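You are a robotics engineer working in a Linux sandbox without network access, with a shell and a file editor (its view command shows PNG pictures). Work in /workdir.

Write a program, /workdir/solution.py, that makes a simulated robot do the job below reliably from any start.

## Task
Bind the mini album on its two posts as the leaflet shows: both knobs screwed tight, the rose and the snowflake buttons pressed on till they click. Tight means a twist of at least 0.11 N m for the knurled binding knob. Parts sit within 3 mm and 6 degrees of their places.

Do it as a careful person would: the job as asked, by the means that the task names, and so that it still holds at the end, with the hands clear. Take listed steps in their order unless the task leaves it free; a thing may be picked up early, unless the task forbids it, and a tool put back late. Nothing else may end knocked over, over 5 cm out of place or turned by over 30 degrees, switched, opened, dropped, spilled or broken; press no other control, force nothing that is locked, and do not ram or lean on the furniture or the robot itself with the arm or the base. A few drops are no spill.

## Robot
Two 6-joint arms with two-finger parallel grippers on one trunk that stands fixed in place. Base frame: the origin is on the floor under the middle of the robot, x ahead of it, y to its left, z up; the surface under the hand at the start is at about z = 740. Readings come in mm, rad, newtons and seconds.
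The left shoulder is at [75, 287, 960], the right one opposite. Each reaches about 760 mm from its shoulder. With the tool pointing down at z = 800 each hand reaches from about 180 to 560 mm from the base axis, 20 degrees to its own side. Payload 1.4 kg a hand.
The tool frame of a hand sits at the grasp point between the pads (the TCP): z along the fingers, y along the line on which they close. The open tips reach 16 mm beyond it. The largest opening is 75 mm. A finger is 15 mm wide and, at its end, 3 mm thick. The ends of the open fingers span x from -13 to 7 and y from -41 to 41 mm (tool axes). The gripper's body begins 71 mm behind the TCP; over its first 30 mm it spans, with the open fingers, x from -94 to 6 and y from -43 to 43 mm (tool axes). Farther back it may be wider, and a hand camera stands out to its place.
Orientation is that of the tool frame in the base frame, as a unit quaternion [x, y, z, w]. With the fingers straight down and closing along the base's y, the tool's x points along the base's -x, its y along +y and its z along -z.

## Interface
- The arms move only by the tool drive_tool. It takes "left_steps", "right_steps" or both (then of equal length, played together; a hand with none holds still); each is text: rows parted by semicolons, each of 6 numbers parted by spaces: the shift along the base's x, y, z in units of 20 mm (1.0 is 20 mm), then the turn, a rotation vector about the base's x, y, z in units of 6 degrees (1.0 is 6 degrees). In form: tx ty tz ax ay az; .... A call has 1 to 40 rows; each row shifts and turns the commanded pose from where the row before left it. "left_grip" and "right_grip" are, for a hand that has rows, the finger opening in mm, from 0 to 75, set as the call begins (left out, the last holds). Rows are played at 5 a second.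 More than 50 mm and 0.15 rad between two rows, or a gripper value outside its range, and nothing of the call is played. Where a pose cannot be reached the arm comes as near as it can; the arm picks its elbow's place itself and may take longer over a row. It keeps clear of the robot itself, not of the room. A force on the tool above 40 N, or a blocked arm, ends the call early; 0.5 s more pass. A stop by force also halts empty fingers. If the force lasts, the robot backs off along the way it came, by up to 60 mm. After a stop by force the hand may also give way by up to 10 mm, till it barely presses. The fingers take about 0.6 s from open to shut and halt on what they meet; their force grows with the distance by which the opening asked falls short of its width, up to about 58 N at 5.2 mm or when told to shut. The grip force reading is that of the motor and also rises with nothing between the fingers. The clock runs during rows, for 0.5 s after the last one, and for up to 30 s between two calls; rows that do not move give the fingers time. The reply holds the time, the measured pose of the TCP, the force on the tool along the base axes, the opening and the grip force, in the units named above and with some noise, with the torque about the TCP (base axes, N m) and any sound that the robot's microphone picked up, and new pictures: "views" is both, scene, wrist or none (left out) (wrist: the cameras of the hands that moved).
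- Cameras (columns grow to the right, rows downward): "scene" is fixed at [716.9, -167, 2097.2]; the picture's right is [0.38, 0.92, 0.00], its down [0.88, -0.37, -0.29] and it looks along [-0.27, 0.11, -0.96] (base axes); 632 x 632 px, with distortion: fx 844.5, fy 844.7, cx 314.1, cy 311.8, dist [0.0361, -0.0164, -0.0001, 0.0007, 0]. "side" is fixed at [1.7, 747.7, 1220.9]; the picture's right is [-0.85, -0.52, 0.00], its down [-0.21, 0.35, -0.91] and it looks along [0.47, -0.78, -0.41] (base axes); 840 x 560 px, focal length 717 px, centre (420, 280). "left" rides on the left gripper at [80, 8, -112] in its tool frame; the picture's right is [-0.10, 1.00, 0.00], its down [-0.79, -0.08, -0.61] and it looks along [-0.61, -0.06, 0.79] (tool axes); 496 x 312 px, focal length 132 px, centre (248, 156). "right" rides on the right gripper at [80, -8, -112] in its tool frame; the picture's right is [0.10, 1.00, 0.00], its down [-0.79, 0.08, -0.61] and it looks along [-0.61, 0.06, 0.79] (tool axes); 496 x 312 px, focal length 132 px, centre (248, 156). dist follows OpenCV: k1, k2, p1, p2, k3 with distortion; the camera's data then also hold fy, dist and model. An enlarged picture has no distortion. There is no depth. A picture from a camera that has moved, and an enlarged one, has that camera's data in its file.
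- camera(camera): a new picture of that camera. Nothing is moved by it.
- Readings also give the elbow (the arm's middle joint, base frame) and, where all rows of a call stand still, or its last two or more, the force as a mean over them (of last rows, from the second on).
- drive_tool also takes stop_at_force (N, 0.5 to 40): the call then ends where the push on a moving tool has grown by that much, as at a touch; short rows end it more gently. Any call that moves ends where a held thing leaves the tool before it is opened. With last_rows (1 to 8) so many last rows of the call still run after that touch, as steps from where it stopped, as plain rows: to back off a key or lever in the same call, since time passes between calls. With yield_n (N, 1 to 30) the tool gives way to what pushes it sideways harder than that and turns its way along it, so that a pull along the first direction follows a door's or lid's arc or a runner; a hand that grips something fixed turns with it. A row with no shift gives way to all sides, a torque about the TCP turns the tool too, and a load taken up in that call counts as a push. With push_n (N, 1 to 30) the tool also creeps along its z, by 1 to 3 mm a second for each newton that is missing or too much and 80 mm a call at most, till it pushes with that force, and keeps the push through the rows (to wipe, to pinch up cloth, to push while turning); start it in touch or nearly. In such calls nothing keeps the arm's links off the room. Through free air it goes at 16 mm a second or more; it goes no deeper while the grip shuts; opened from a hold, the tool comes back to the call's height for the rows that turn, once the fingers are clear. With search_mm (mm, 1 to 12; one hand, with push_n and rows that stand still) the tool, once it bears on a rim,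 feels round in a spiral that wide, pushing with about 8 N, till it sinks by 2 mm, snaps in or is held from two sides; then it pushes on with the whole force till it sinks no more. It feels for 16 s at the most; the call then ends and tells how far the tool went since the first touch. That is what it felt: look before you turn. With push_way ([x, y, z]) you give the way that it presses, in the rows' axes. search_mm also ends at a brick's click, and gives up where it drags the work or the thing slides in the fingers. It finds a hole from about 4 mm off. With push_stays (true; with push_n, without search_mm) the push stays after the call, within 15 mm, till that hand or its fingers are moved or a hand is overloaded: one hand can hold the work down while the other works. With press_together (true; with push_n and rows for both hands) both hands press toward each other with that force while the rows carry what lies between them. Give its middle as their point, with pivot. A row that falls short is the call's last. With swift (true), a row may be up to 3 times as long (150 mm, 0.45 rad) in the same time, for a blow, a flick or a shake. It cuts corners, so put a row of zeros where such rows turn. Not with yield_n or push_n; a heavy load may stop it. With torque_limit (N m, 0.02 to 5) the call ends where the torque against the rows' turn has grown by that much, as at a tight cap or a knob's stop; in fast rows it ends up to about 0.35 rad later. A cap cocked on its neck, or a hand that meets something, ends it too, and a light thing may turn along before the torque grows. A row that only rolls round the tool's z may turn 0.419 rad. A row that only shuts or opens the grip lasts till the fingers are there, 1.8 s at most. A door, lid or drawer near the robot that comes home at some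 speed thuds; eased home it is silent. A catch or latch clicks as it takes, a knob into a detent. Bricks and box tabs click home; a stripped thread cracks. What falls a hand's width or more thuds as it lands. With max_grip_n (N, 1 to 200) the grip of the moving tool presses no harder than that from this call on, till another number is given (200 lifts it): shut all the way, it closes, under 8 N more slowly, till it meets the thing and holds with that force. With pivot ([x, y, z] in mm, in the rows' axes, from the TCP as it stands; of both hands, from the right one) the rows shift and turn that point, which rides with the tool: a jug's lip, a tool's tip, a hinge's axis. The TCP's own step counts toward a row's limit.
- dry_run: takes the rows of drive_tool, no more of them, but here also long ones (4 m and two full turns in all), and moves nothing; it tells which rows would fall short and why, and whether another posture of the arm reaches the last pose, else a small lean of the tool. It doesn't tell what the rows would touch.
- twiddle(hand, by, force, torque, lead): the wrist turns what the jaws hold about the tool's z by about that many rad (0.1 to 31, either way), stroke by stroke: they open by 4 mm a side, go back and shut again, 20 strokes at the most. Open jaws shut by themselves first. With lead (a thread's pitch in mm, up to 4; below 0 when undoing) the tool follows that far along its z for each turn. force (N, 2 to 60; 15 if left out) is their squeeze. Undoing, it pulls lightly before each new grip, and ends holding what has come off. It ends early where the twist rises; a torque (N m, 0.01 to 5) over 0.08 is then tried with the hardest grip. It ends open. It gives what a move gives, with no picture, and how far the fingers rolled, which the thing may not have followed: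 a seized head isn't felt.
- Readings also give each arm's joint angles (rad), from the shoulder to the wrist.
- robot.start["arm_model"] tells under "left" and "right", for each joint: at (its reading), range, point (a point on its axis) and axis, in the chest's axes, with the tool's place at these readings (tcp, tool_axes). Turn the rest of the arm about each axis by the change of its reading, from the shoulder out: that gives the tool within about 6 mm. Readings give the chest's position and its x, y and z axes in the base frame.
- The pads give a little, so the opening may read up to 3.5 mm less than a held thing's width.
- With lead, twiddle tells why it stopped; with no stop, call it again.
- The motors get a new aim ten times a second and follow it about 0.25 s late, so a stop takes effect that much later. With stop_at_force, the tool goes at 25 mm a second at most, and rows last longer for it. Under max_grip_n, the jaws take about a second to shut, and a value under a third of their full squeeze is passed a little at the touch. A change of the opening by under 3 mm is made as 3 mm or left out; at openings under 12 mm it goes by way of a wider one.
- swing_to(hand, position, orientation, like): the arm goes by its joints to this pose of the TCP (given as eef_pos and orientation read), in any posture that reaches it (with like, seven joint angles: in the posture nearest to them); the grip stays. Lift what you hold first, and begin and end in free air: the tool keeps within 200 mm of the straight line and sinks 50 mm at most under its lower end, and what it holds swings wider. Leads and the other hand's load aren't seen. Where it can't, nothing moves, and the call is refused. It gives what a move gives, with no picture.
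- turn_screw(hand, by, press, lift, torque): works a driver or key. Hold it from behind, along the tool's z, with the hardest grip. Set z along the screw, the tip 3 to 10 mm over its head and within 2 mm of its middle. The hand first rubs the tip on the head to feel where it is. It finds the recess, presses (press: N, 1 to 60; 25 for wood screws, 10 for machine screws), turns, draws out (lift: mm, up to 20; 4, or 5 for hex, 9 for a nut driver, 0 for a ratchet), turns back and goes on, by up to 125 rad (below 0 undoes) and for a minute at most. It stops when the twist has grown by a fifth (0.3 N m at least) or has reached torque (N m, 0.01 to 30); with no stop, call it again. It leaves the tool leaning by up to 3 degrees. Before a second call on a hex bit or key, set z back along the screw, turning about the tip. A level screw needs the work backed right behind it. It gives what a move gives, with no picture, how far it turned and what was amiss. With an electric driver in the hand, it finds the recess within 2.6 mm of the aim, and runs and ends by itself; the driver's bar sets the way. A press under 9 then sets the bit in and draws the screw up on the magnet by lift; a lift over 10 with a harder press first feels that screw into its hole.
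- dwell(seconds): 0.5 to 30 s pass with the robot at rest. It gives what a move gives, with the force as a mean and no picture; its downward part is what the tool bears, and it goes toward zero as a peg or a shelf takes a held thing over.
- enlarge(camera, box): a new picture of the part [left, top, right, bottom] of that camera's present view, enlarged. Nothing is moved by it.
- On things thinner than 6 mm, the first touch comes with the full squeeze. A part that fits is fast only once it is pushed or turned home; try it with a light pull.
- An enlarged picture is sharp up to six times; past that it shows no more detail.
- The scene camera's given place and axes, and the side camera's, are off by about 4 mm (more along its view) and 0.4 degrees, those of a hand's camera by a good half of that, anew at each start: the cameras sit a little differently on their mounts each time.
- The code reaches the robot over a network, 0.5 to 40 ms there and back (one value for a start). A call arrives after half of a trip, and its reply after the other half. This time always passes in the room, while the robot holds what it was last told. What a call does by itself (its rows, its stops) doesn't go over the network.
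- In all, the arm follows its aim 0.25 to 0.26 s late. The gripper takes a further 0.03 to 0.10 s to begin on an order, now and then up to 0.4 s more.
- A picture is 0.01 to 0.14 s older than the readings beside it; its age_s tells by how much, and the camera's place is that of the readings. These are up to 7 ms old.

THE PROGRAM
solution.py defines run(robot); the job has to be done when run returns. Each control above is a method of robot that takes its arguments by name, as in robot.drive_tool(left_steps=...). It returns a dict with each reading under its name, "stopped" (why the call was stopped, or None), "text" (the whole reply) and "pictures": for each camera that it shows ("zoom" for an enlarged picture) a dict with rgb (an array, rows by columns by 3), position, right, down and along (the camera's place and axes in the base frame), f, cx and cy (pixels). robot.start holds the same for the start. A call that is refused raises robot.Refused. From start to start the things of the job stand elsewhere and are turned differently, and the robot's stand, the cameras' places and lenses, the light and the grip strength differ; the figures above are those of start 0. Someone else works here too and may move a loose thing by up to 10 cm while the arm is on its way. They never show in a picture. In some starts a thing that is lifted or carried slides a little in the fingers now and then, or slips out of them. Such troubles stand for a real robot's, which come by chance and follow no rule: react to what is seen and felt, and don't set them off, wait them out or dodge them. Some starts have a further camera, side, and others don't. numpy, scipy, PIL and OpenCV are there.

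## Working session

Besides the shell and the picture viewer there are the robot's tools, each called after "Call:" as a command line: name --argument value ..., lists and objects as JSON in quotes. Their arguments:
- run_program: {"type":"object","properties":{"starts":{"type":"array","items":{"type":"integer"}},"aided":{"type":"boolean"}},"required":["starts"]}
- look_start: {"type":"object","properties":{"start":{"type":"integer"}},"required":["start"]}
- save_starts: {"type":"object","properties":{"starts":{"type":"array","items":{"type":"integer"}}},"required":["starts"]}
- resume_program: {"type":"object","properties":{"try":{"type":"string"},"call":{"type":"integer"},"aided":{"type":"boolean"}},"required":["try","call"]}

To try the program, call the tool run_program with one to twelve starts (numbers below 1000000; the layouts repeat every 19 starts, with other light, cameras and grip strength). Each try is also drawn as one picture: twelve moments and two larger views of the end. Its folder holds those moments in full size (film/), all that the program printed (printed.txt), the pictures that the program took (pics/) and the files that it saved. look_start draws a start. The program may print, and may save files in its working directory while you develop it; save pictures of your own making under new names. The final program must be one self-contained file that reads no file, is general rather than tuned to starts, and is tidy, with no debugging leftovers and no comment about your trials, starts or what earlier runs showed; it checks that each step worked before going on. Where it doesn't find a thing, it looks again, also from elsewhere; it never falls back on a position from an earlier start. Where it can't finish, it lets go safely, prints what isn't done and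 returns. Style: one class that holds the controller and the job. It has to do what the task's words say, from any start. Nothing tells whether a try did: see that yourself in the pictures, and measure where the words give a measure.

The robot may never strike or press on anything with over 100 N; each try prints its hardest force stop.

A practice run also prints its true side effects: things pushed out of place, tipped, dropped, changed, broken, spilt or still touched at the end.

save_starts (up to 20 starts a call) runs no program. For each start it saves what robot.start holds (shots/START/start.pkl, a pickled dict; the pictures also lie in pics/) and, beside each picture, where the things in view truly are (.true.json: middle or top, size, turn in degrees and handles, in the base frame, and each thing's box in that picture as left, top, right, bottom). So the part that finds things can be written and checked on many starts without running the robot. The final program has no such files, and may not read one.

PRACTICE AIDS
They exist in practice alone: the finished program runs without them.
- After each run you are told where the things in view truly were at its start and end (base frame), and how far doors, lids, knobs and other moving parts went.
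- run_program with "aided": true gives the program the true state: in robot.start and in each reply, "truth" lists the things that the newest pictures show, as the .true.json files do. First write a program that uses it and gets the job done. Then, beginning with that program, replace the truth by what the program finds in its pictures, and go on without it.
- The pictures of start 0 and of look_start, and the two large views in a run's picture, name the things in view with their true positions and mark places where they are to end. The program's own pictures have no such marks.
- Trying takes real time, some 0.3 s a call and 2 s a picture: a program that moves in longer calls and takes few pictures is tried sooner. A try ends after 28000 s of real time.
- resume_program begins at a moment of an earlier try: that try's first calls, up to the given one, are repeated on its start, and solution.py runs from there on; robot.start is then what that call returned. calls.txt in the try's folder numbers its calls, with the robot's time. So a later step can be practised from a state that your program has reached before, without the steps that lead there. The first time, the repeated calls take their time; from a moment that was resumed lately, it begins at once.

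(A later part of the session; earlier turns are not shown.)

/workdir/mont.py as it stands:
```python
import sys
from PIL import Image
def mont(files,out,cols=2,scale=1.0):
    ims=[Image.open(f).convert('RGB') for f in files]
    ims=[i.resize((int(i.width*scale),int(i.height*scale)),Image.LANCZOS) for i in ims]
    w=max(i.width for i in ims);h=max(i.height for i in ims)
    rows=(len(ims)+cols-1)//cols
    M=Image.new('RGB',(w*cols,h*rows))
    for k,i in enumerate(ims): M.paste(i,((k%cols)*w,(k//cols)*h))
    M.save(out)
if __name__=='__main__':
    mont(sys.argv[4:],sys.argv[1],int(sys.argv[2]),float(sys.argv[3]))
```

```bash
cd /workdir; grep -nE "=====|dip|plan|EVENT|shut|press|SURVEY|Stuck|STUCK|gave|fail" runs/027_start0/log.txt | cut -c1-150 | sed -n 18,140p
```

```text
117:EVENT t=1146 snap None
118:   press f=7 F=[-2.5 -1.6  6.1] snaps=1 at=[-1.29 -1.   -4.02]
119:   press f=12 F=[ 1.4  0.4 12.6] snaps=1 at=[-2.03 -1.6  -4.65]
120:===== button t=1153 wall=2064 cpu=31 calls=197
121:   plan leans=[20.  0.] cost=0.1 relay=0
127:   shut w=14.9
133:   dip miss=[-0.32 -0.43 -0.   -0.29 -0.47 -0.38] at=[1.12 1.49] z=0.87
140:   dip miss=[-0.79  0.17 -0.    0.13 -0.4  -0.03] at=[1.53 0.14] z=0.52
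148:   dip miss=[ 0.35  0.57 -0.   -0.23 -0.48 -0.21] at=[1.15 0.01] z=0.82
154:   dip miss=[-0.31 -0.26 -0.    0.07  0.14  0.14] at=[0.53 0.63] z=0.98
159:   dip miss=[ 0.14 -0.46 -0.   -0.31 -0.1  -0.39] at=[0.05 1.03] z=0.96
163:   dip miss=[ 0.16 -0.59 -0.   -0.05  0.2   0.07] at=[0.62 1.  ] z=0.43
167:   dip miss=[-0.15 -0.22 -0.   -0.14 -0.19 -0.14] at=[0.66 0.63] z=0.75
171:   dip miss=[-0.12 -0.18 -0.   -0.39 -0.14 -0.21] at=[0.66 0.64] z=0.76
178:   dip miss=[ 0.58  0.49 -0.    0.57  0.28  0.09] at=[ 0.35 -0.72] z=0.68
182:   dip miss=[-0.19 -0.4  -0.   -0.03  0.03 -0.18] at=[1.45 1.42] z=0.93
187:   dip miss=[-0.12 -0.67 -0.    0.2  -0.2  -0.09] at=[-0.3   0.78] z=-2.13
188:EVENT t=1270 snap None
189:   press f=7 F=[1.5 0.8 7. ] snaps=1 at=[-2.38 -0.51 -3.57]
190:   press f=12 F=[-0.2  0.1 13.4] snaps=1 at=[-2.77 -1.16 -4.38]
191:===== button t=1276 wall=2318 cpu=45 calls=284
192:   plan leans=[40. 30.] cost=13.35 relay=0
198:   plan leans=[40. 30.] cost=8.94 relay=0
207:   shut w=14.6
221:   dip miss=[-11.87  -6.66  -0.    -0.67   1.75   0.28] at=[29.22 12.02] z=11.96
233:   dip miss=[-12.47  -6.56  -0.    -0.46   1.71   0.01] at=[28.83 12.32] z=12.41
245:   dip miss=[-13.08  -6.74  -0.    -1.02   1.49   0.02] at=[31.11 11.52] z=10.68
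257:   dip miss=[-12.57  -6.7   -0.    -0.57   1.82   0.63] at=[29.47 11.43] z=12.1
269:   dip miss=[-11.91  -6.64  -0.    -1.18   1.29   0.02] at=[28.63 11.33] z=12.14
281:   dip miss=[-11.58  -6.53  -0.    -0.72   1.41   0.27] at=[28.33 10.5 ] z=11.64
293:   dip miss=[-13.15  -5.74  -0.    -0.85   1.58   0.18] at=[30.9  10.55] z=10.86
305:   dip miss=[-12.49  -5.28  -0.    -1.     1.17  -0.15] at=[30.29 10.28] z=10.05
317:   dip miss=[-13.15  -5.66  -0.    -0.26   1.89   0.82] at=[30.02 10.22] z=10.25
329:   dip miss=[-12.88  -4.73  -0.    -1.32   1.18  -0.25] at=[29.74  8.78] z=8.72
341:   dip miss=[-12.98  -5.86  -0.    -0.68   1.78   0.43] at=[29.06 10.16] z=10.93
353:   dip miss=[-12.88  -5.51  -0.    -0.19   1.72   0.73] at=[28.86 10.43] z=10.1
365:   dip miss=[-12.76  -5.57  -0.    -1.17   1.16  -0.5 ] at=[29.81  9.93] z=9.6
366:   plan leans=[40. 30.] cost=8.67 relay=0
372:   shut w=14.6
386:   dip miss=[-13.43  -6.05  -0.    -0.14   1.9    0.83] at=[31.78 10.68] z=10.5
398:   dip miss=[-12.53  -6.18  -0.    -0.7    1.63   0.67] at=[29.87 10.23] z=10.23
410:   dip miss=[-13.66  -5.93  -0.    -1.06   1.73  -0.39] at=[31.34  9.7 ] z=8.34
422:   dip miss=[-12.99  -6.41  -0.    -0.6    1.78   0.36] at=[32.12 10.76] z=7.65
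434:   dip miss=[-13.4   -5.72  -0.    -0.92   1.6   -0.04] at=[31.42  9.94] z=8.61
446:   dip miss=[-13.3   -6.26  -0.    -0.8    1.94   0.02] at=[30.07 10.45] z=8.43
458:   dip miss=[-12.96  -6.81  -0.    -1.12   1.97   0.1 ] at=[30.62 10.58] z=9.63
470:   dip miss=[-13.75  -5.39  -0.    -1.28   1.66  -0.64] at=[31.52  8.76] z=8.17
482:   dip miss=[-12.9   -6.38  -0.    -0.35   2.34   0.81] at=[30.15 11.09] z=9.6
494:   dip miss=[-12.99  -5.2   -0.    -0.71   1.92   0.49] at=[30.76  9.31] z=8.25
506:   dip miss=[-13.1   -7.05  -0.    -0.6    2.35   0.32] at=[30.31 10.96] z=10.01
518:   dip miss=[-13.58  -5.89  -0.    -0.94   3.18   0.7 ] at=[30.2   9.92] z=8.93
530:   dip miss=[-12.96  -6.22  -0.    -1.56   1.9   -0.18] at=[30.62  9.77] z=9.96
531:   plan leans=[35. 30.] cost=5.16 relay=0
540:   shut w=14.6
554:   dip miss=[-14.53  -6.03  -0.    -0.44   2.75   0.66] at=[32.36  9.71] z=9.58
566:   dip miss=[-14.45  -6.66  -0.    -1.57   2.87  -0.1 ] at=[31.64 10.6 ] z=9.78
578:   dip miss=[-14.28  -6.54  -0.    -1.71   2.7   -0.78] at=[32.67 10.04] z=8.56
590:   dip miss=[-14.13  -6.67  -0.    -1.5    2.9   -0.21] at=[32.23 10.57] z=9.23
602:   dip miss=[-14.81  -6.42  -0.    -1.88   2.47  -0.74] at=[32.87 10.51] z=8.98
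614:   dip miss=[-13.91  -6.65  -0.    -2.32   2.86  -1.12] at=[32.26 10.22] z=8.66
626:   dip miss=[-15.55  -5.79  -0.    -2.16   2.56  -0.92] at=[33.07 10.76] z=9.29
638:   dip miss=[-13.08  -6.26  -0.    -2.58   2.55  -1.57] at=[32.29  9.11] z=9.02
650:   dip miss=[-13.97  -6.15  -0.    -2.13   3.14  -0.81] at=[31.06 10.51] z=11.49
662:   dip miss=[-12.56  -6.04  -0.    -2.78   2.56  -1.69] at=[31.21  8.64] z=10.03
674:   dip miss=[-14.4   -6.55  -0.    -2.37   3.23  -1.13] at=[32.68 10.51] z=10.38
686:   dip miss=[-14.77  -5.6   -0.    -2.     3.1   -0.96] at=[31.55  9.48] z=9.96
698:   dip miss=[-15.37  -4.19  -0.    -1.89   2.7   -0.96] at=[31.64  7.78] z=11.13
699:   plan leans=[30. 15.] cost=1.48 relay=0
705:   plan leans=[25. 15.] cost=4.47 relay=0
709:SURVEY jig [486.5 -55.  752.    0.    0.    0. ] button[573 -60   0 740]
710:   plan leans=[25. 15.] cost=0.49 relay=0
716:   plan leans=[25. 15.] cost=0.45 relay=0
720:SURVEY jig [486.5 -55.  752.    0.    0.    0. ] button[573 -60   0 740]
721:   plan leans=[25. 15.] cost=0.49 relay=0
725:EVENT t=2499 None stopped in row 12 (right hand): the force on the tool passed its limit at 40 N (the readings are from after the stop); the comma
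726:SURVEY jig [486.5 -55.  752.    0.    0.    0. ] button[573 -60   0 740]
727:   plan leans=[25. 15.] cost=0.49 relay=0
742:    raise Stuck(f'the {kind} would not go into place')
743:album.Stuck: the button would not go into place
```

```bash
cd /workdir; sed -n 191,235p runs/027_start0/log.txt | cut -c1-170; sed -n 698,744p runs/027_start0/log.txt | cut -c1-200
```

```text
===== button t=1276 wall=2318 cpu=45 calls=284
   plan leans=[40. 30.] cost=13.35 relay=0
[151] button right 0.90 32 [-4.41  5.86 -0.16 -0.   -0.    0.  ]
[152] button right 0.90 30 [-0.68  0.79 -0.54 -0.   -0.    0.  ]
   touch miss=[ 1.19  0.95  0.69  0.36 -0.63  0.01]
[153] button right 0.49 17 [-2.74 -0.43 -0.   -0.   -0.   -0.  ]
[154] button right 0.49 16 [-3.96 -0.63 -0.01 -0.   -0.   -0.  ]
   plan leans=[40. 30.] cost=8.94 relay=0
[155] button right 0.88 34 [-0.21  0.16 -0.96 -0.   -0.    0.  ]
[156] button right 0.96 31 [ 0.12 -0.12 -0.18 -0.   -0.   -0.  ]
   touch miss=[ 2.18  1.32 -0.06  0.33 -0.65 -0.07]
[157] button right 0.74 19 [-1.29 -0.6  -0.08 -0.   -0.   -0.  ]
   at miss=[-3.79  0.52 -0.05  0.    0.    0.  ]
   touch miss=[-0.96  0.39 -0.77  0.13  0.12  0.1 ]
[158] button right 0.65 18 [-0.52 -0.1  -0.05 -0.   -0.   -0.  ]
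   at miss=[-0.3  -1.17 -0.    0.    0.    0.  ]
   shut w=14.6
[159] carried right 0.77 22 [-0.87 -0.09 -0.03 -0.01 -0.   -0.  ]
[160] jig right 0.79 50 [ 0.2  -1.51 -0.04 -0.46 -0.04 -0.17]
[161] carried right 0.55 12 [-0.67 -0.26 -0.01 -0.01  0.01  0.  ]
[162] cover right 0.05 1 [-0.18 -0.43 -0.01  0.   -0.    0.12]
   aim miss=[-6.79 -6.01 -0.   -0.98  1.19 -0.09] above=22.85 off=[  0.53 -14.67  -5.94 -52.46  -4.6   -0.46] moving=[0 1 0 1 1 0]
   aim miss=[-9.41 -5.76 -0.   -0.74  1.61  0.19] above=21.71 off=[ -1.12  -6.53 -13.46 -56.89  -3.43   0.3 ] moving=[0 1 0 1 1 0]
   aim miss=[-11.53  -6.28  -0.    -0.66   1.67   0.3 ] above=20.02 off=[ -2.15  -7.63 -16.07 -69.02  -2.87  -0.98] moving=[0 1 0 1 1 0]
   aim miss=[-11.74  -6.15  -0.    -0.57   1.62   0.28] above=19.49 off=[ -1.01  -8.28 -16.43 -71.13  -6.39  -0.9 ] moving=[0 1 0 1 1 0]
   aim miss=[-11.25  -6.67  -0.    -0.68   1.49   0.09] above=19.3 off=[  0.09  -8.   -13.19 -78.24  -5.96  -1.2 ] moving=[0 1 0 1 1 0]
   aim miss=[-11.56  -6.82  -0.    -0.74   1.71   0.03] above=19.01 off=[ -0.13  -5.89 -14.67 -72.94  -5.14   1.11] moving=[0 1 0 1 1 0]
   aim miss=[-11.83  -6.78  -0.    -0.74   1.69   0.11] above=18.79 off=[  0.92  -6.28 -14.45 -74.89  -2.71   0.97] moving=[0 1 0 1 1 0]
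   aim miss=[-11.74  -6.81  -0.    -0.68   1.72   0.19] above=18.69 off=[ -0.91  -5.66 -14.11 -75.55  -5.38  -0.01] moving=[0 1 0 1 1 0]
   aim miss=[-12.01  -6.44  -0.    -0.69   1.75   0.24] above=18.45 off=[  0.88  -5.6  -14.06 -74.95  -1.72   0.92] moving=[0 1 0 1 1 0]
   dip miss=[-11.87  -6.66  -0.    -0.67   1.75   0.28] at=[29.22 12.02] z=11.96
[163] carried right 0.60 13 [ 0.24 -0.01 -0.03 -0.01  0.01  0.  ]
[164] cover right 0.06 1 [-0.78 -1.27 -0.01 -0.    0.    0.4 ]
   aim miss=[-9.15 -7.13 -0.   -1.17  1.91 -0.51] above=22.71 off=[ -0.32 -11.67  -7.88 -62.19  -6.99   0.34] moving=[0 1 0 1 1 0]
   aim miss=[-11.36  -6.77  -0.    -0.97   2.09  -0.24] above=21.76 off=[ -1.58 -11.88  -5.4  -68.15  -7.95  -0.3 ] moving=[0 1 0 1 1 0]
   aim miss=[-11.15  -6.93  -0.    -0.96   1.92  -0.31] above=21.68 off=[  0.46  -9.74  -8.23 -70.87  -5.37  -0.19] moving=[0 1 0 1 1 0]
   aim miss=[-11.66  -6.98  -0.    -0.86   1.95  -0.26] above=20.95 off=[  1.13  -4.03 -15.19 -71.73  -2.67   0.08] moving=[0 1 0 1 1 0]
   aim miss=[-13.11  -6.96  -0.    -0.71   2.01  -0.11] above=19.7 off=[  1.75 -10.15 -12.16 -79.35  -2.28   0.79] moving=[0 1 0 1 1 0]
   aim miss=[-12.02  -6.41  -0.    -0.64   1.86  -0.06] above=20.29 off=[  0.88  -6.83 -14.96 -73.93  -0.21   1.38] moving=[0 1 0 1 1 0]
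   aim miss=[-12.45  -6.65  -0.    -0.58   1.89   0.04] above=19.83 off=[ -1.85  -4.92 -19.73 -72.93  -3.56  -0.93] moving=[0 1 0 1 1 0]
   aim miss=[-12.83  -6.84  -0.    -0.52   1.79  -0.02] above=19.47 off=[  2.21  -8.13 -16.12 -83.36   0.68  -0.26] moving=[0 1 0 1 1 0]
   aim miss=[-12.82  -6.18  -0.    -0.41   1.94   0.1 ] above=19.64 off=[ -1.33  -5.89 -19.56 -72.64  -0.74   0.28] moving=[0 1 0 1 0 0]
   dip miss=[-12.47  -6.56  -0.    -0.46   1.71   0.01] at=[28.83 12.32] z=12.41
[165] carried right 0.69 14 [ 0.11  0.   -0.03 -0.01  0.01 -0.  ]
[166] cover right 0.05 1 [ 2.4   0.39 -0.    0.    0.   -0.58]
   dip miss=[-15.37  -4.19  -0.    -1.89   2.7   -0.96] at=[31.64  7.78] z=11.13
   plan leans=[30. 15.] cost=1.48 relay=0
[250] button right 0.90 25 [-25.5    7.54   0.14  -0.    -0.    -0.  ]
[251] button right 0.91 27 [-0.1  -0.38  0.32 -0.   -0.   -0.  ]
   touch miss=[-6.95 -4.51 -0.23 -0.8   1.17 -0.19]
[252] button right 0.18 4 [-4.12 -6.41 -0.   -0.    0.    0.  ]
[253] button right 0.18 4 [ 2.31 -7.22  0.   -0.   -0.   -0.  ]
   plan leans=[25. 15.] cost=4.47 relay=0
[254] button right 0.17 5 [-24.04  10.    -0.11   0.     0.    -0.  ]
[255] button right 0.17 5 [-23.96   9.92  -0.04   0.     0.    -0.  ]
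   lost t=2397.3
SURVEY jig [486.5 -55.  752.    0.    0.    0. ] button[573 -60   0 740]
   plan leans=[25. 15.] cost=0.49 relay=0
[257] button right 0.94 26 [-6.08  1.51 -0.04 -0.   -0.   -0.  ]
[258] button right 0.86 24 [ 3.57  2.52  0.51 -0.   -0.   -0.  ]
   touch miss=[-7.83 -3.64 -0.58 -0.67  1.31  0.19]
[259] button right 0.16 4 [-4.95  7.76 -0.01  0.    0.   -0.  ]
[260] button right 0.14 4 [-10.15   7.63  -0.01   0.     0.     0.  ]
   plan leans=[25. 15.] cost=0.45 relay=0
[261] button right 0.18 4 [ 0.18 -1.21 -0.04 -0.    0.   -0.  ]
[262] button right 0.19 5 [ 0.31 -1.18 -0.02  0.    0.    0.  ]
   lost t=2458.7
SURVEY jig [486.5 -55.  752.    0.    0.    0. ] button[573 -60   0 740]
   plan leans=[25. 15.] cost=0.49 relay=0
[264] button right 0.26 7 [-12.3    0.88  -0.2    0.     0.    -0.  ]
[265] button right 0.26 6 [-7.55  0.47  0.02 -0.    0.   -0.  ]
   lost t=2489.1
EVENT t=2499 None stopped in row 12 (right hand): the force on the tool passed its limit at 40 N (the readings are from after the stop); the commanded pose is now the measured one
SURVEY jig [486.5 -55.  752.    0.    0.    0. ] button[573 -60   0 740]
   plan leans=[25. 15.] cost=0.49 relay=0
[268] button right 0.09 4 [ 9.05  2.25 -0.01 -0.    0.   -0.  ]
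[269] button right 0.10 3 [16.81  3.73  0.01  0.   -0.   -0.  ]
   lost t=2521.6
Traceback (most recent call last):
  File "/workdir/devbase.py", line 26, in guarded
    try: f()
         ~^^
  File "solution.py", line 8, in job
    for kind, seat in SEATS: s.persist(s.fit_round, kind, seat)
                             ~~~~~~~~~^^^^^^^^^^^^^^^^^^^^^^^^^
  File "/workdir/devbase.py", line 47, in persist
    keep_state(s,'state%02d.pkl'%(16-len(s.todo))); super().persist(step,kind,*w)
                                                    ~~~~~~~~~~~~~~~^^^^^^^^^^^^^^
  File "/workdir/album.py", line 1475, in persist
    raise Stuck(f'the {kind} would not go into place')
album.Stuck: the button would not go into place
```

```bash
cd /workdir; python mont.py tmp/m.png 3 0.8 runs/027_start0/d15[1-9]_*.jpg runs/027_start0/d16[0-2]_*.jpg; cat src/c_ugrips.py
```

```text
# ---------------------------------------------------------------- the arms

JOINTS = [0, 1, 3, 4, 5, 6]
FRICTION = np.array([6, 14, 11, 11, 8, 8]) / 1000
STIFFNESS = np.array([80, 80, 80, 10, 10, 10]) * 1000  # N mm a radian
PLAY = np.array([2.7, 1.4, 1.1, .4, 1.2, .3]) / 1000
# Doubt about what the readings hide: the stand, joint zeros, sag, play, the tool's seat, and a local rest.
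DOUBT = np.r_[[15] * 3, [.008] * 3, [.05] * 6, [.02] * 6, [.001] * 6, [1.5] * 3, [.004] * 3, .5, .5, .6, [.0015] * 3]
# Shifts of the aim, one for each try at a hole, against errors that looking doesn't show.
TRIALS = [(0, 0), (0, 0), (0, 1), (0, -1), (0, 0), (1, 0), (-1, 0), (0, 2), (0, -2), (1, 1), (-1, -1), (1, -1), (-1, 1)] * 2
FINGERS_DOWN = np.diag([-1., 1, -1, 1])
CLEAR = 825.0
# Places out of the scene camera's way for the left hand, as x, y, z and heading; the right one's are mirrored.
ASIDE = [(150, 490, 980, .9), (230, 250, 1020, 0), (40, 500, 1000, 1.3)]
CALIBRATION_VIEWS = [(-20, 30, 75, 20, 0), (-45, 40, 70, 0, 15), (0, 30, 62, 30, -15), (-10, 0, 70, 10, -5),
                     (-10, 0, 110, 25, 20)]


def grip_pose(side, alpha, beta=0.0, at=(0, 0, -4)):
    """The tool in a part's frame, closing along x and leant by alpha to its camera's side and by beta backwards.

    The fingers' lowest corners are as deep as `at`, and their faces are centred on it.
    """
    lean = turn(y=-beta) @ turn(x=-alpha * side) @ turn(z=-side * np.pi / 2) @ FINGERS_DOWN
    return frame(np.add(at, (0, side * (7.5 - 8.6 * alpha), 0))) @ lean @ frame(-FINGER_CORNER)


def round_grip(side, alpha):
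    """The tool in the frame of a round part, with the fingertips level with its foot and the camera on its -x side."""
    return turn(z=side * np.pi / 2) @ grip_pose(side, alpha, at=(0, 0, 0))


def sheet_grip(part, side, alpha, beta, stack):
    """A grip across a sheet, or None if what lies under it, or the stack, is in the way.

    Leant far back, the hand takes a page between its near edge and its pad, with the far finger on the page.
    `release` is the height of the holes at which the near finger comes down on what lies below.
    """
    spacer, sine = part.kind == 'spacer', np.sin(beta)
    by_pad = beta > .15 and part.kind in TABS
    near = -8 if spacer else -32 if part.kind == 'white' else -25
    far, top = (8, 4) if spacer else (5, 6.5) if by_pad else (25, 2.5)
    width = (far - near) * np.cos(beta) + top * sine
    room = top + part.pose[2, 3] - part.floor - (width + 5) * sine
    overlap = min(room, 4 if by_pad else top + (4 if beta < .06 and part.kind in TABS else 1.5))
    drop = overlap - top + width * sine
    release = stack + max(drop + (4 if spacer else -4 if stack > 3 else 0), 1.5)
    if overlap < min(3, top) - .5 or release > POSTS[0, 2] - 5:
        return None
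    at = (far + overlap * np.tan(beta) - width / 2 * np.cos(beta), {'teal': 4, 'red': -4}.get(part.kind, 0),
          top - overlap - width / 2 * sine)
    return SimpleNamespace(pose=grip_pose(side, alpha, beta, at), width=width, release=release, by_pad=by_pad,
                           press=2.5 if by_pad or overlap == room else 0, leans=(alpha, beta),
                           approach=frame(np.array([-np.tan(beta), 0, 1]) * (drop + 7 * sine + 14)))


def new_part(kind, pose, floor=TABLE):
    if kind in ROUND:
        radius, height = ROUND[kind]
        solids = [np.vstack([ring(0, 0, z, radius + .5)[:, :3] for z in (0, height + 2)])]
    elif kind == 'spacer':
        solids = [block(-8, 8, -55, 55, 0, 4)]
    else:
        solids = [block(-25, 25, -55, 55, 0, 2.5), block(-21, 5, -44, 44, 0, 6.5)]
        if kind in TABS:
            solids.append(block(-32, -25, TABS[kind] - 9.5, TABS[kind] + 9.5, 0, 2.5))
    return SimpleNamespace(kind=kind, pose=pose, floor=floor, solids=solids)


class Stuck(Exception):
    """The job can't go on."""


class Lost(Exception):
    """A part isn't where it was thought to be."""
```

View /workdir/tmp/m.png

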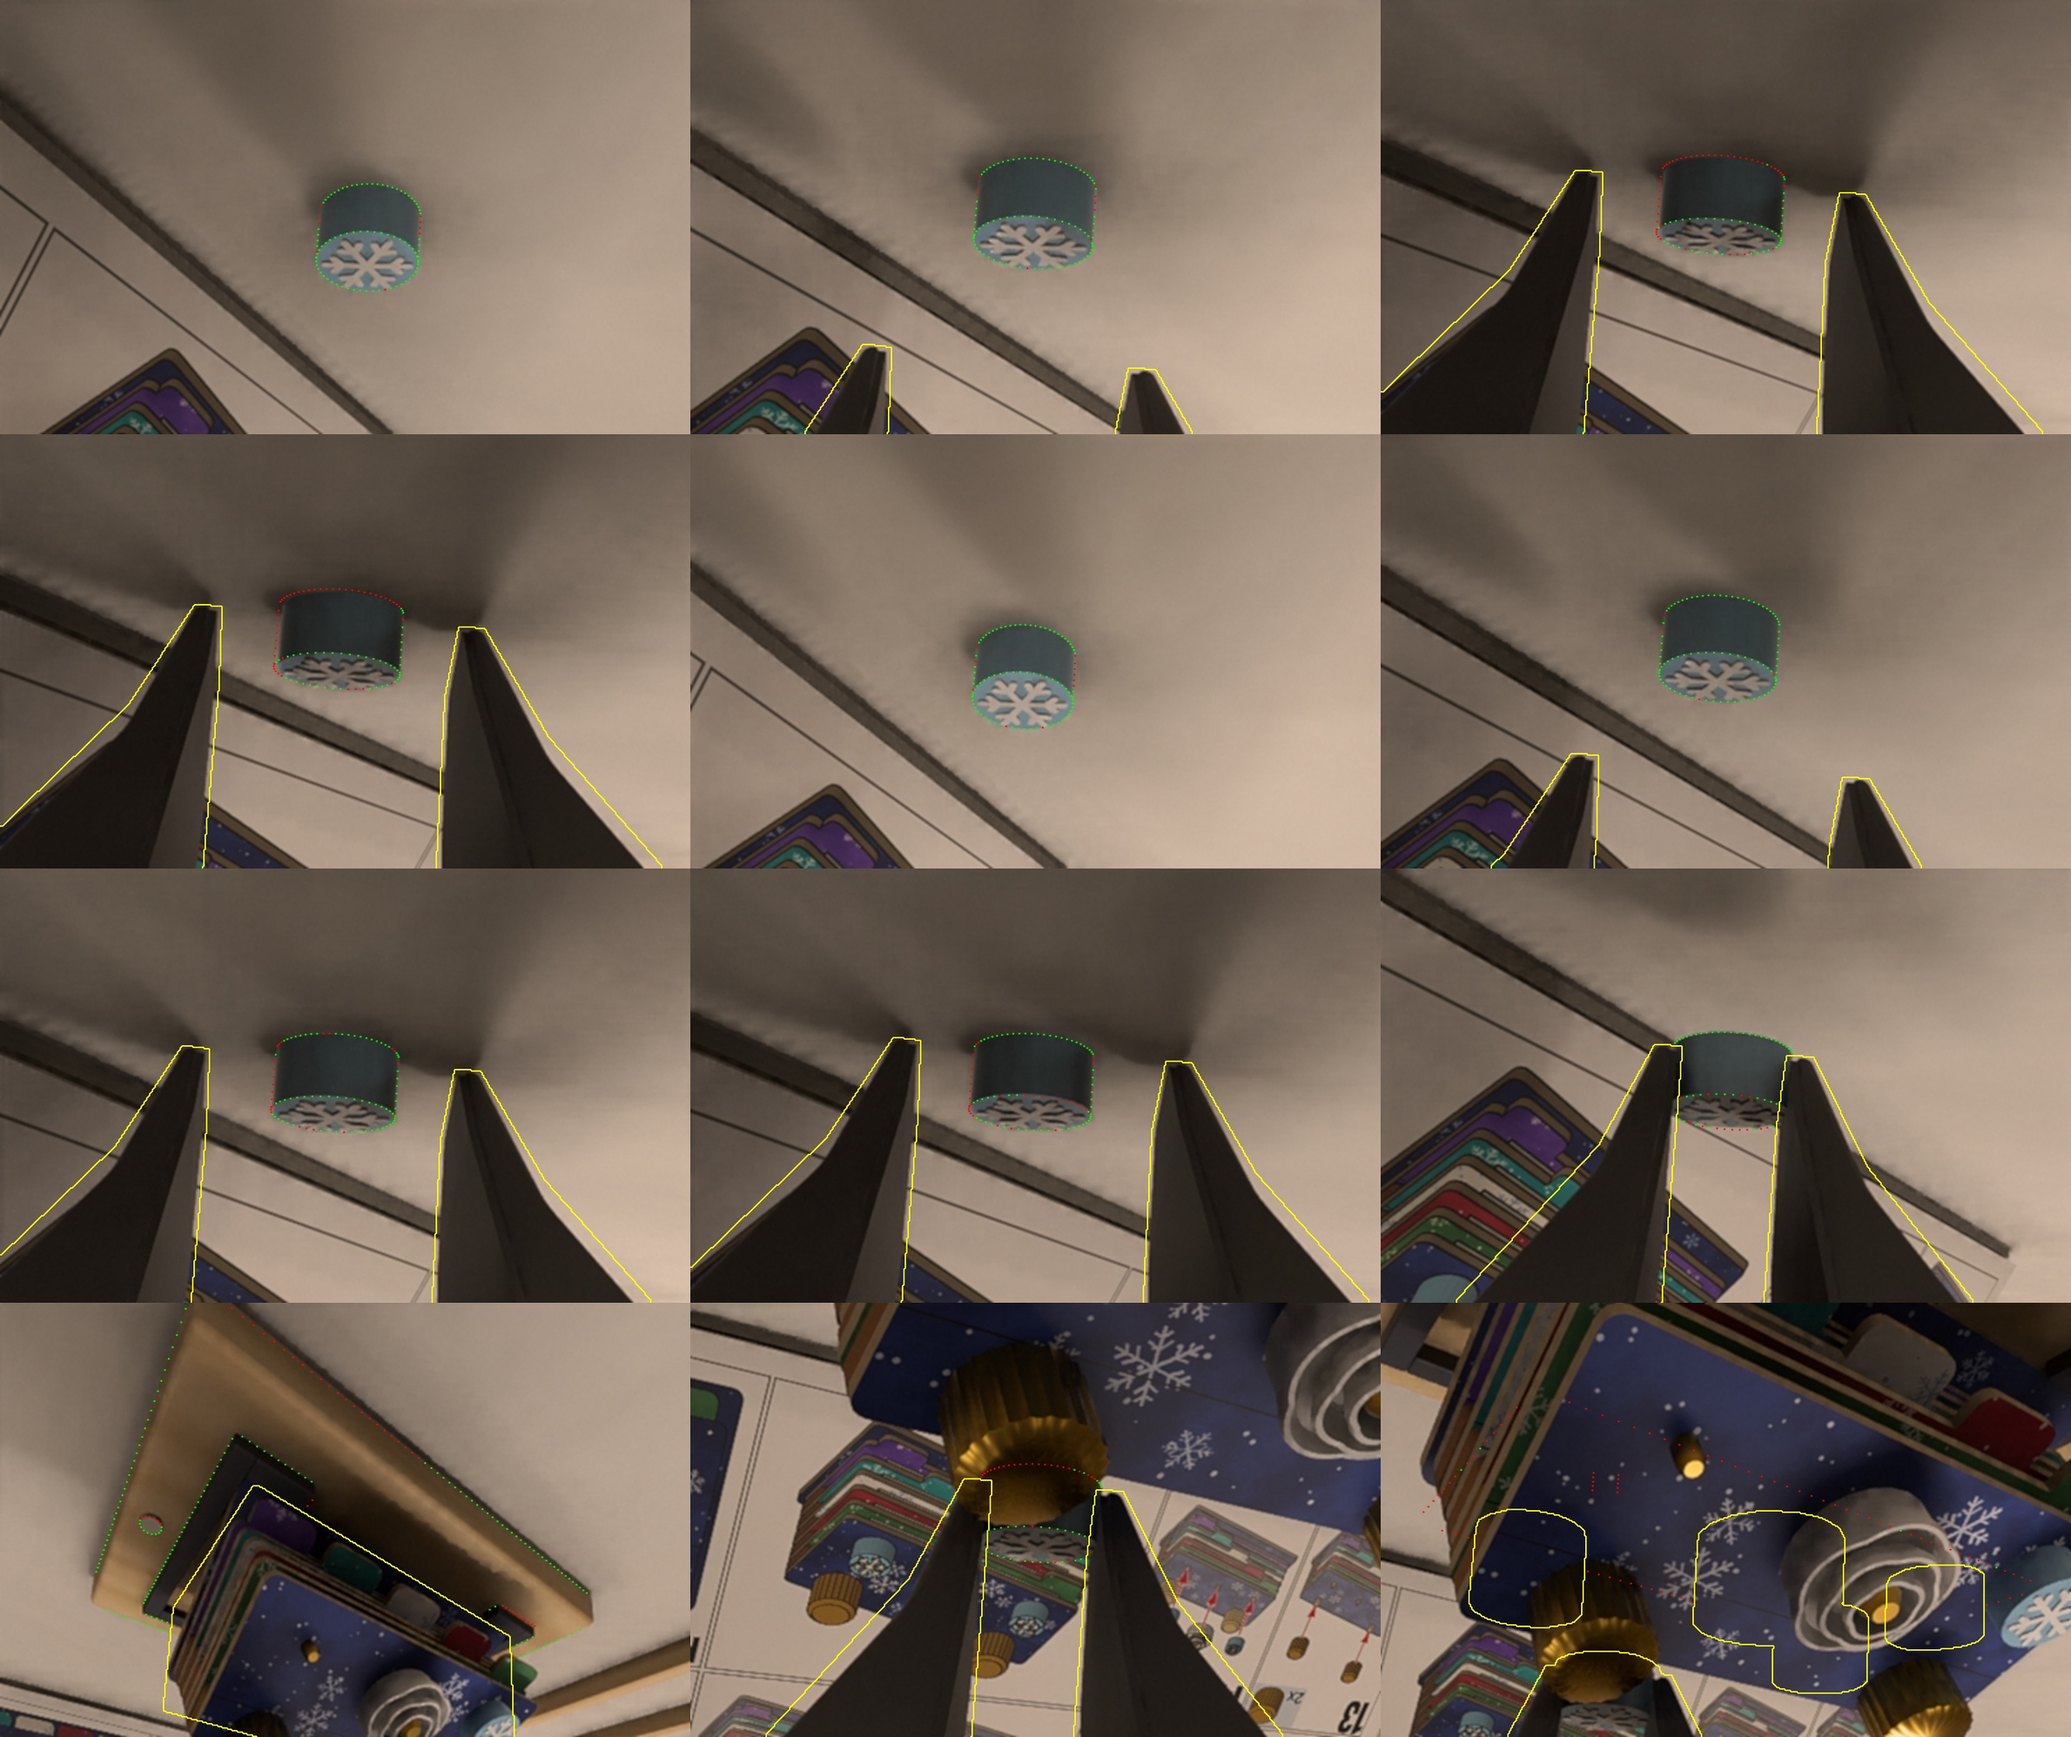

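```bash
cd /workdir; cat src/e_sheets.py
```

```text
    def centre_fingers(self, arm):
        """Finds the open fingertips in the hand camera, which tells how the camera truly sits."""
        T, width = inv(arm.mount), float(self.read(arm, 'width'))
        pic = self.zoom(arm, put(T, block(-10, 5, -width / 2 - 8, width / 2 + 8, -15, 18)), 3)
        fit = best_fit(pic, finger_model(width), T, [(x, y, 0) for x in (-3, 0, 3) for y in (-3, 0, 3)],
                       prior=np.diag([1e-3] * 3 + [1e6] * 3), reaches=(12, 8, 5, 3, 2))
        self.trace('fingers', arm, pic, fit, T)
        if fit.share > .75:
            arm.mount = inv(fit.T)
        return fit.share > .75

    def obstacles(self, arm):
        """What hides things from the hand camera: the fingers, what they hold, and the stack on the jig."""
        solids = self.finger_solids(arm)
        if arm.held is not None:
            solids += [put(inv(arm.mount) @ arm.held, solid) for solid in arm.part.solids]
        return solids

    def look_at_jig(self, arm, lost=False):
        """Corrects the arm's calibration by a look at the jig."""
        self.age_calibration(arm)
        model, T = jig_model(self.stack), inv(self.camera(arm)) @ self.jig
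        pic = self.zoom(arm, put(T, block(-50, 50, -80, 80, 0, 0)), 25 if lost else 6)
        stack = [put(T, block(-29, 29, -55, 55, 2.5, self.stack + 4))] * (self.stack > 3)
        hidden = shade(pic, self.obstacles(arm) + stack)
        leans = ((0, 0), (.09, 0), (-.09, 0), (0, .09), (0, -.09)) if lost else ((0, 0),)
        guesses = [inv(arm.mount) @ turn(x, y) @ arm.mount @ T @ frame((0, 0, z))
                   for x, y in leans for z in ((0, -8, 8) if lost else (0, -4, 4))]
        span, yaws = (40, np.arange(-3, 4) * .05) if lost else (10, (-.02, 0, .02))
        found = [search_edges(pic, model, guess, 2, span, yaws, 2 if lost else 1, hidden) for guess in guesses]
        starts = [T] + [pose for _, pose in sorted(found, key=lambda item: -item[0])[:3]]
        fit = max((fit_edges(pic, model, start, hidden=hidden, reaches=(8, 5, 3, 2, 2)) for start in starts),
                  key=lambda fit: fit.score)
        self.trace('jig', arm, pic, fit, T, hidden)
        seen = fit.share > .7 and fit.score > 30
        if seen:
            self.calibrate(arm, fit, self.jig)
        return seen

    def lean_for(self, arm, place, alpha, heights=(0,), bend=.7):
        """The least forward lean with which the hand gets to these heights over a place."""
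        for beta in np.radians(np.arange(0, 50, 2)):
            G = grip_pose(arm.side, alpha, beta)
            if self.elbow(arm, *[raised(place, h) @ G for h in heights]) > bend:
                break
        return G

    def calibrate_on_jig(self, arm):
        centred, seen = False, 0
        for x, y, z, alpha, yaw in CALIBRATION_VIEWS * 2:
            place = self.jig @ lying(x, y * arm.side, z, np.radians(yaw) * arm.side)
            self.glide(arm, place @ self.lean_for(arm, place, np.radians(alpha)), grip=75)
            centred = centred or self.centre_fingers(arm)
            seen += self.twice(self.look_at_jig, arm, seen < 3)
            if seen == len(CALIBRATION_VIEWS):
                break
        self.rest(arm)
        if seen < 3:
            raise Stuck(f'the {arm.name} hand camera does not find the jig')

    def look_at_sheet(self, arm, part, span):
        """Finds a sheet within `span` of where it is thought to be: on a rack, on the table or aslant."""
        self.age_calibration(arm)
        model, T = sheet_model(part.kind), inv(self.camera(arm)) @ part.pose
        pic = self.zoom(arm, put(T, np.vstack(part.solids)), 3 + span * .7)
        hidden, fits = shade(pic, self.finger_solids(arm)), []
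        for z, x, y in SLANTS if span > 10 else SLANTS[:1]:
            start = search_edges(pic, model, T @ frame((0, 0, z)) @ turn(x, y), 2.5, span, np.arange(-4, 5) * .03,
                                 hidden=hidden)[1]
            fits.append(best_fit(pic, model, start, [(0, y, 0) for y in (-2.5, 0, 2.5)], hidden=hidden,
                                 prior=np.diag([.01] * 3 + [1000] * 2 + [10])))
            if fits[-1].share > .85:
                break
        fit = max(fits, key=lambda fit: fit.score)
        self.trace(part.kind, arm, pic, fit, T, hidden)
        if fit.share < .6:
            return False
        seen = self.camera(arm) @ fit.T
        level = TABLE if seen[2, 3] < (TABLE + RAILS) / 2 else RAILS
        if abs(seen[2, 3] - level) < 5 and tilt(seen) < .04 and (part.floor < RAILS or level == TABLE):
            self.calibrate(arm, fit, frame((0, 0, level)), (0, 1, 5))
            seen = self.camera(arm) @ fit.T
            part.pose, part.floor = lying(*seen[:2, 3], level, heading(seen)), min(part.floor, level)
        else:
            part.pose, part.floor = seen, seen[2, 3]
        return True

    def look_at_held(self, arm, afresh=False):
        """Finds how the held sheet sits in the fingers. Its distance is told well only against the bare table."""
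        model, T = sheet_model(arm.part.kind), inv(arm.mount) @ arm.held
        pic = self.zoom(arm, put(T, np.vstack(arm.part.solids)), 6)
        hidden, prior = shade(pic, self.finger_solids(arm)), np.diag([.01] * 3 + [100, 100, 100])
        sight = inv(T)[:3, 3] / size(T[:3, 3])
        prior[:3, :3] += np.outer(sight, sight) * (.5 if afresh else 100)
        if arm.part.kind == 'spacer':
            prior[4, 4] = 1e6
        starts = [T @ frame((0, y, z)) for y, z in ((0, 0), (-2, 2), (2, -2), (-2, -2), (2, 2), (0, 5), (0, -5))]
        starts += [T @ turn(x, y) for x, y in ((.08, 0), (-.08, 0), (0, -.15), (0, -.3)) if prior[4, 4] < 1e3 or not y]
        fits = [fit_edges(pic, model, start, prior, hidden=hidden, mean=T) for start in starts]
        fit = max(fits, key=lambda fit: fit.score + 2 * (fit is fits[0]))
        self.trace('held', arm, pic, fit, T, hidden)
        if fit.share > .7:
            arm.held = arm.mount @ fit.T
        return fit.share > .7

    def hover(self, arm, part, height, grip):
        """Travels to where the hand camera sees a part well."""
        place = lying(*part.pose[:3, 3], heading(part.pose))
        view = raised(place, height) @ self.lean_for(arm, place, .3, [height])
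        self.travel(arm, view, grip=grip)

    def travel(self, arm, target, **options):
        """Goes over the posts' height and keeps in front of the leaflet, which stands behind the jig."""
        first, last = [raised(T, max(0, CLEAR - T[2, 3])) for T in (self.tool(arm), target)]
        corners, lane = [first, last], self.jig[0, 3] + 60
        if abs(first[1, 3] - last[1, 3]) > 60:
            corners[1:1] = [frame((min(0, lane - T[0, 3]), 0, 0)) @ T for T in (first, last) if T[0, 3] > lane]
        return self.glide(arm, *corners, target, **options)

    def rest(self, arm):
        target = frame((300, 290 * arm.side, 900)) @ grip_pose(arm.side, .26)
        if size((target - self.tool(arm))[:3, 3]) > 40:
            self.travel(arm, target, speed=300)

    def make_way(self, arm):
        """Takes the other hand out of this one's way."""
        self.rest(self.right if arm is self.left else self.left)

    def settle(self, arm, target, tolerance=1.5, **options):
        """Goes to a pose nearby, and corrects until the tool is over it."""
        aim = target
        for _ in range(4):
            self.glide(arm, aim, speed=60, **options)
            miss = gap(self.tool(arm), target)
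            if size(miss[:2]) < tolerance:
                break
            aim = frame(miss[:3] / 2) @ aim

    def holds(self, arm, width, tolerance=8):
        return abs(self.read(arm, 'width') + 1.1 - width) < tolerance

    def check_hold(self, arm, width):
        if not self.holds(arm, width):
            raise Lost

    def camera_clear(self, arm, tool):
        """Whether the hand camera stays above the album and whatever stands beside the work."""
        camera = (tool @ arm.mount)[:3, 3]
        over_jig = (np.abs(put(inv(self.jig), camera)[:2]) < (65, 90)).all()
        return camera[2] > (830 if over_jig else 820 if abs(camera[1]) > 300 else 795)

    # ------------------------------------------------------------ pages, spacers and cover

    def plan_sheet_grip(self, arm, part, onto=None):
        """The most upright grip that reaches the sheet, and the posts or another place, with the elbow well bent."""
        best, options = None, []
        for alpha, beta in product((20, 25, 30, 35), (0, 3, 6, 8, 12, 16, 20, 24)):
            grip = sheet_grip(part, arm.side, np.radians(alpha), np.radians(beta), 0 if onto else self.stack)
            if grip:
                grip.cost = ((alpha - 20) / 8) ** 2 + beta / 4 + 2 * grip.by_pad
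                options.append(grip)
        over = onto.pose if onto else self.jig @ frame(POSTS.mean(0) + (-HOLES[part.kind], 0, 8))
        for grip in sorted(options, key=lambda grip: grip.cost):
            taking = part.pose @ grip.pose
            if best and grip.cost > best.cost or not self.camera_clear(arm, taking):
                continue
            bends = self.elbow(arm, taking, raised(taking, 20)), self.elbow(arm, over @ grip.pose)
            grip.cost += 50 * max(0, .8 - bends[0]) ** 2 + 50 * max(0, (.8 if onto else 1.15) - bends[1]) ** 2
            grip.bends = bends
            if min(bends) > .45 and (not best or grip.cost < best.cost):
                best = grip
        return best

    def plan_fetch(self, part):
        """The arm and the grip for a sheet, and the place to move it to first if no grip reaches the posts."""
        arms = sorted((self.left, self.right), key=lambda arm: -arm.side * (part.pose - self.jig)[1, 3])
        plans = []
        for arm in arms:
            grip = self.plan_sheet_grip(arm, part)
            plans += [(arm, grip, None)] * bool(grip)
            if grip and grip.cost < 7:
                break
        if plans:
            return min(plans, key=lambda plan: plan[1].cost)
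        for place in self.vacant_places(part):
            if any(self.plan_sheet_grip(arm, place) for arm in arms):
                for arm in arms:
                    grip = self.plan_sheet_grip(arm, part, place)
                    if grip:
                        return arm, grip, place
        raise Stuck(f'the {part.kind} sheet is out of reach')

    def vacant_places(self, part):
        """The empty places on the racks that suit a sheet, with those nearest to the jig first."""
        places = [new_part(part.kind, place.pose, place.floor) for place in self.racks
                  if (place.kind == 'spacer') == (part.kind == 'spacer')
                  and all(size((place.pose - other.pose)[:2, 3]) > 35 for other in self.loose if other is not part)]
        return sorted(places, key=lambda place: size((place.pose - self.jig)[:2, 3]))

    def take_sheet(self, arm, part, grip):
        """Picks a sheet up; False if it lies otherwise than the grip was planned for, or the grip went wrong."""
        planned = part.pose
        self.hover(arm, part, 55, grip.width + 14)
        if not self.twice(self.look_at_sheet, arm, part, 20):
            raise Lost
        if abs((part.pose - planned)[2, 3]) > 2 or abs(tilt(part.pose) - tilt(planned)) > .04:
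            return False
        self.glide(arm, part.pose @ grip.approach @ grip.pose)
        if not self.twice(self.look_at_sheet, arm, part, 6):
            raise Lost
        self.settle(arm, part.pose @ grip.approach @ grip.pose, 2)
        target = part.pose @ grip.pose
        self.glide(arm, raised(target, -grip.press), speed=60, free=False)
        self.trace('down', arm, dict(miss=gap(target, self.tool(arm))))
        if (self.tool(arm) - target)[2, 3] < 4:
            self.hold_still(arm, 3, grip=0, max_grip_n=32)
        self.trace('shut', arm, dict(miss=gap(target, self.tool(arm)), w=self.read(arm, 'width') - grip.width))
        if not self.holds(arm, grip.width, 2):
            self.let_go(arm, 35)
            return False
        held = inv(self.tool(arm)) @ part.pose
        arm.part, arm.held = part, frame((0, inv(grip.pose)[1, 3] - held[1, 3], 0)) @ held
        self.glide(arm, raised(self.tool(arm), 30), speed=100)
        self.check_hold(arm, grip.width)
        self.look_at_held(arm, afresh=True)
        return True

    def set_down(self, arm, place):
        """Puts what the hand holds down at a place."""
        part = arm.part
        self.travel(arm, raised(place.pose, 20) @ inv(arm.held))
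        self.glide(arm, raised(place.pose, -1) @ inv(arm.held), speed=60, free=False)
        self.let_go(arm, 35)
        part.pose, part.floor = place.pose, place.floor

    def thread_sheet(self, arm, grip):
        """Puts the held sheet's holes over the posts and takes it down as far as it goes."""
        holes, depth = frame((HOLES[arm.part.kind], 0, 0)), POSTS[0, 2] - grip.release
        tips = self.jig @ frame(POSTS.mean(0))

        def over(height, x=0):
            return frame((x, 0, height)) @ tips @ inv(arm.held @ holes)

        def height():
            return (self.tool(arm) @ arm.held @ holes - tips)[2, 3]

        self.travel(arm, over(16))
        for shift in TRIALS:
            self.check_hold(arm, grip.width)
            self.look_at_held(arm)
            self.glide(arm, over(7), speed=60)
            if not self.twice(self.look_at_jig, arm):
                self.look_at_jig(arm, lost=True)
            goal = frame((*shift, 0)) @ tips
            miss = self.aim(arm, arm.held @ holes, goal, spread=36)
            z = self.dip(arm, arm.held @ holes, goal, 6)
            self.trace('dip', arm, dict(miss=miss, at=(self.tool(arm) @ arm.held @ holes - goal)[:2, 3], z=z))
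            if z < -2 and self.holds(arm, grip.width):
                for level, x in ((-11, -2), (-17, 1), (-depth, 0)):
                    self.glide(arm, over(max(level, -depth), x), speed=40, free=False)
                    self.trace('deeper', arm, dict(offset=(self.tool(arm) @ arm.held @ holes - tips)[:3, 3], z=height()))
                    if height() > level + 5.5 or level <= -depth:
                        break
                if height() < (-4 if depth < 12 else -5.5):
                    return True
            self.glide(arm, over(14), speed=60, free=False)
        return False

    def let_go(self, arm, rise):
        """Takes the load off the arm, opens the fingers and lifts the hand."""
        here = self.tool(arm)
        self.unload(arm)
        self.hold_still(arm, 2, grip=self.read(arm, 'width') + 11)
        arm.held = arm.part = None
        self.glide(arm, raised(here, rise), speed=100, free=False)

    def press_down(self, arm, thickness):
        """Pushes the top sheet down the posts with the shut fingertips, as it may hang where the thread ends."""
        spot, tip = self.jig @ frame((23, 0, 0)), frame(FINGER_CORNER)
        lean = self.lean_for(arm, spot, .4, (self.stack, 55), 1.1)[:3, :3]
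        passed = (self.stack + LEDGE) / 2 + thickness - 1

        def over(height, shift=(0, 0)):
            return spot @ frame((*shift, height), lean) @ inv(tip)

        def height():
            return (self.tool(arm) @ tip - spot)[2, 3]

        self.glide(arm, over(54), speed=100, grip=0)
        for shift in np.array([(-3, 0), (0, 3), (0, -3), (2, 0)] * 3):
            self.settle(arm, over(50))
            for drag in (shift, -shift / 2):
                self.glide(arm, over(LEDGE + thickness - 8, drag), speed=40, free=False)
                self.trace('tamp', arm, dict(offset=(self.tool(arm) @ tip - spot)[:3, 3]))
                if height() < LEDGE + thickness - 4.5:
                    self.glide(arm, over(self.stack + thickness - 3), speed=60, free=False)
                    self.trace('tamped', arm, dict(z=height() - self.stack - thickness))
                if height() < passed:
                    self.glide(arm, over(60), speed=100, free=False)
                    return True
        self.glide(arm, over(60), speed=100, free=False)
        return thickness + self.stack > LEDGE - 2

    def bind_sheet(self, kind):
        """One attempt at putting the next sheet of this kind onto the posts."""
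        part = max(self.located(kind), key=lambda part: part.pose[0, 3])
        arm, grip, place = self.plan_fetch(part)
        self.trace('plan', arm, dict(leans=np.degrees(grip.leans), cost=grip.cost, bends=grip.bends, relay=bool(place)))
        self.make_way(arm)
        if not self.take_sheet(arm, part, grip):
            return False
        if place or not self.thread_sheet(arm, grip):
            self.check_hold(arm, grip.width)
            self.set_down(arm, place or part)
            return False
        self.let_go(arm, max(10, self.jig[2, 3] + 62 - self.tool(arm)[2, 3]))
        thickness = 4 if kind == 'spacer' else 2.3
        if not self.press_down(arm, thickness):
            raise Stuck(f'the {kind} sheet hangs on the posts')
        self.stack += thickness
        self.loose = [other for other in self.loose if other is not part]
        self.trace('seated', arm, part)
        return True
```

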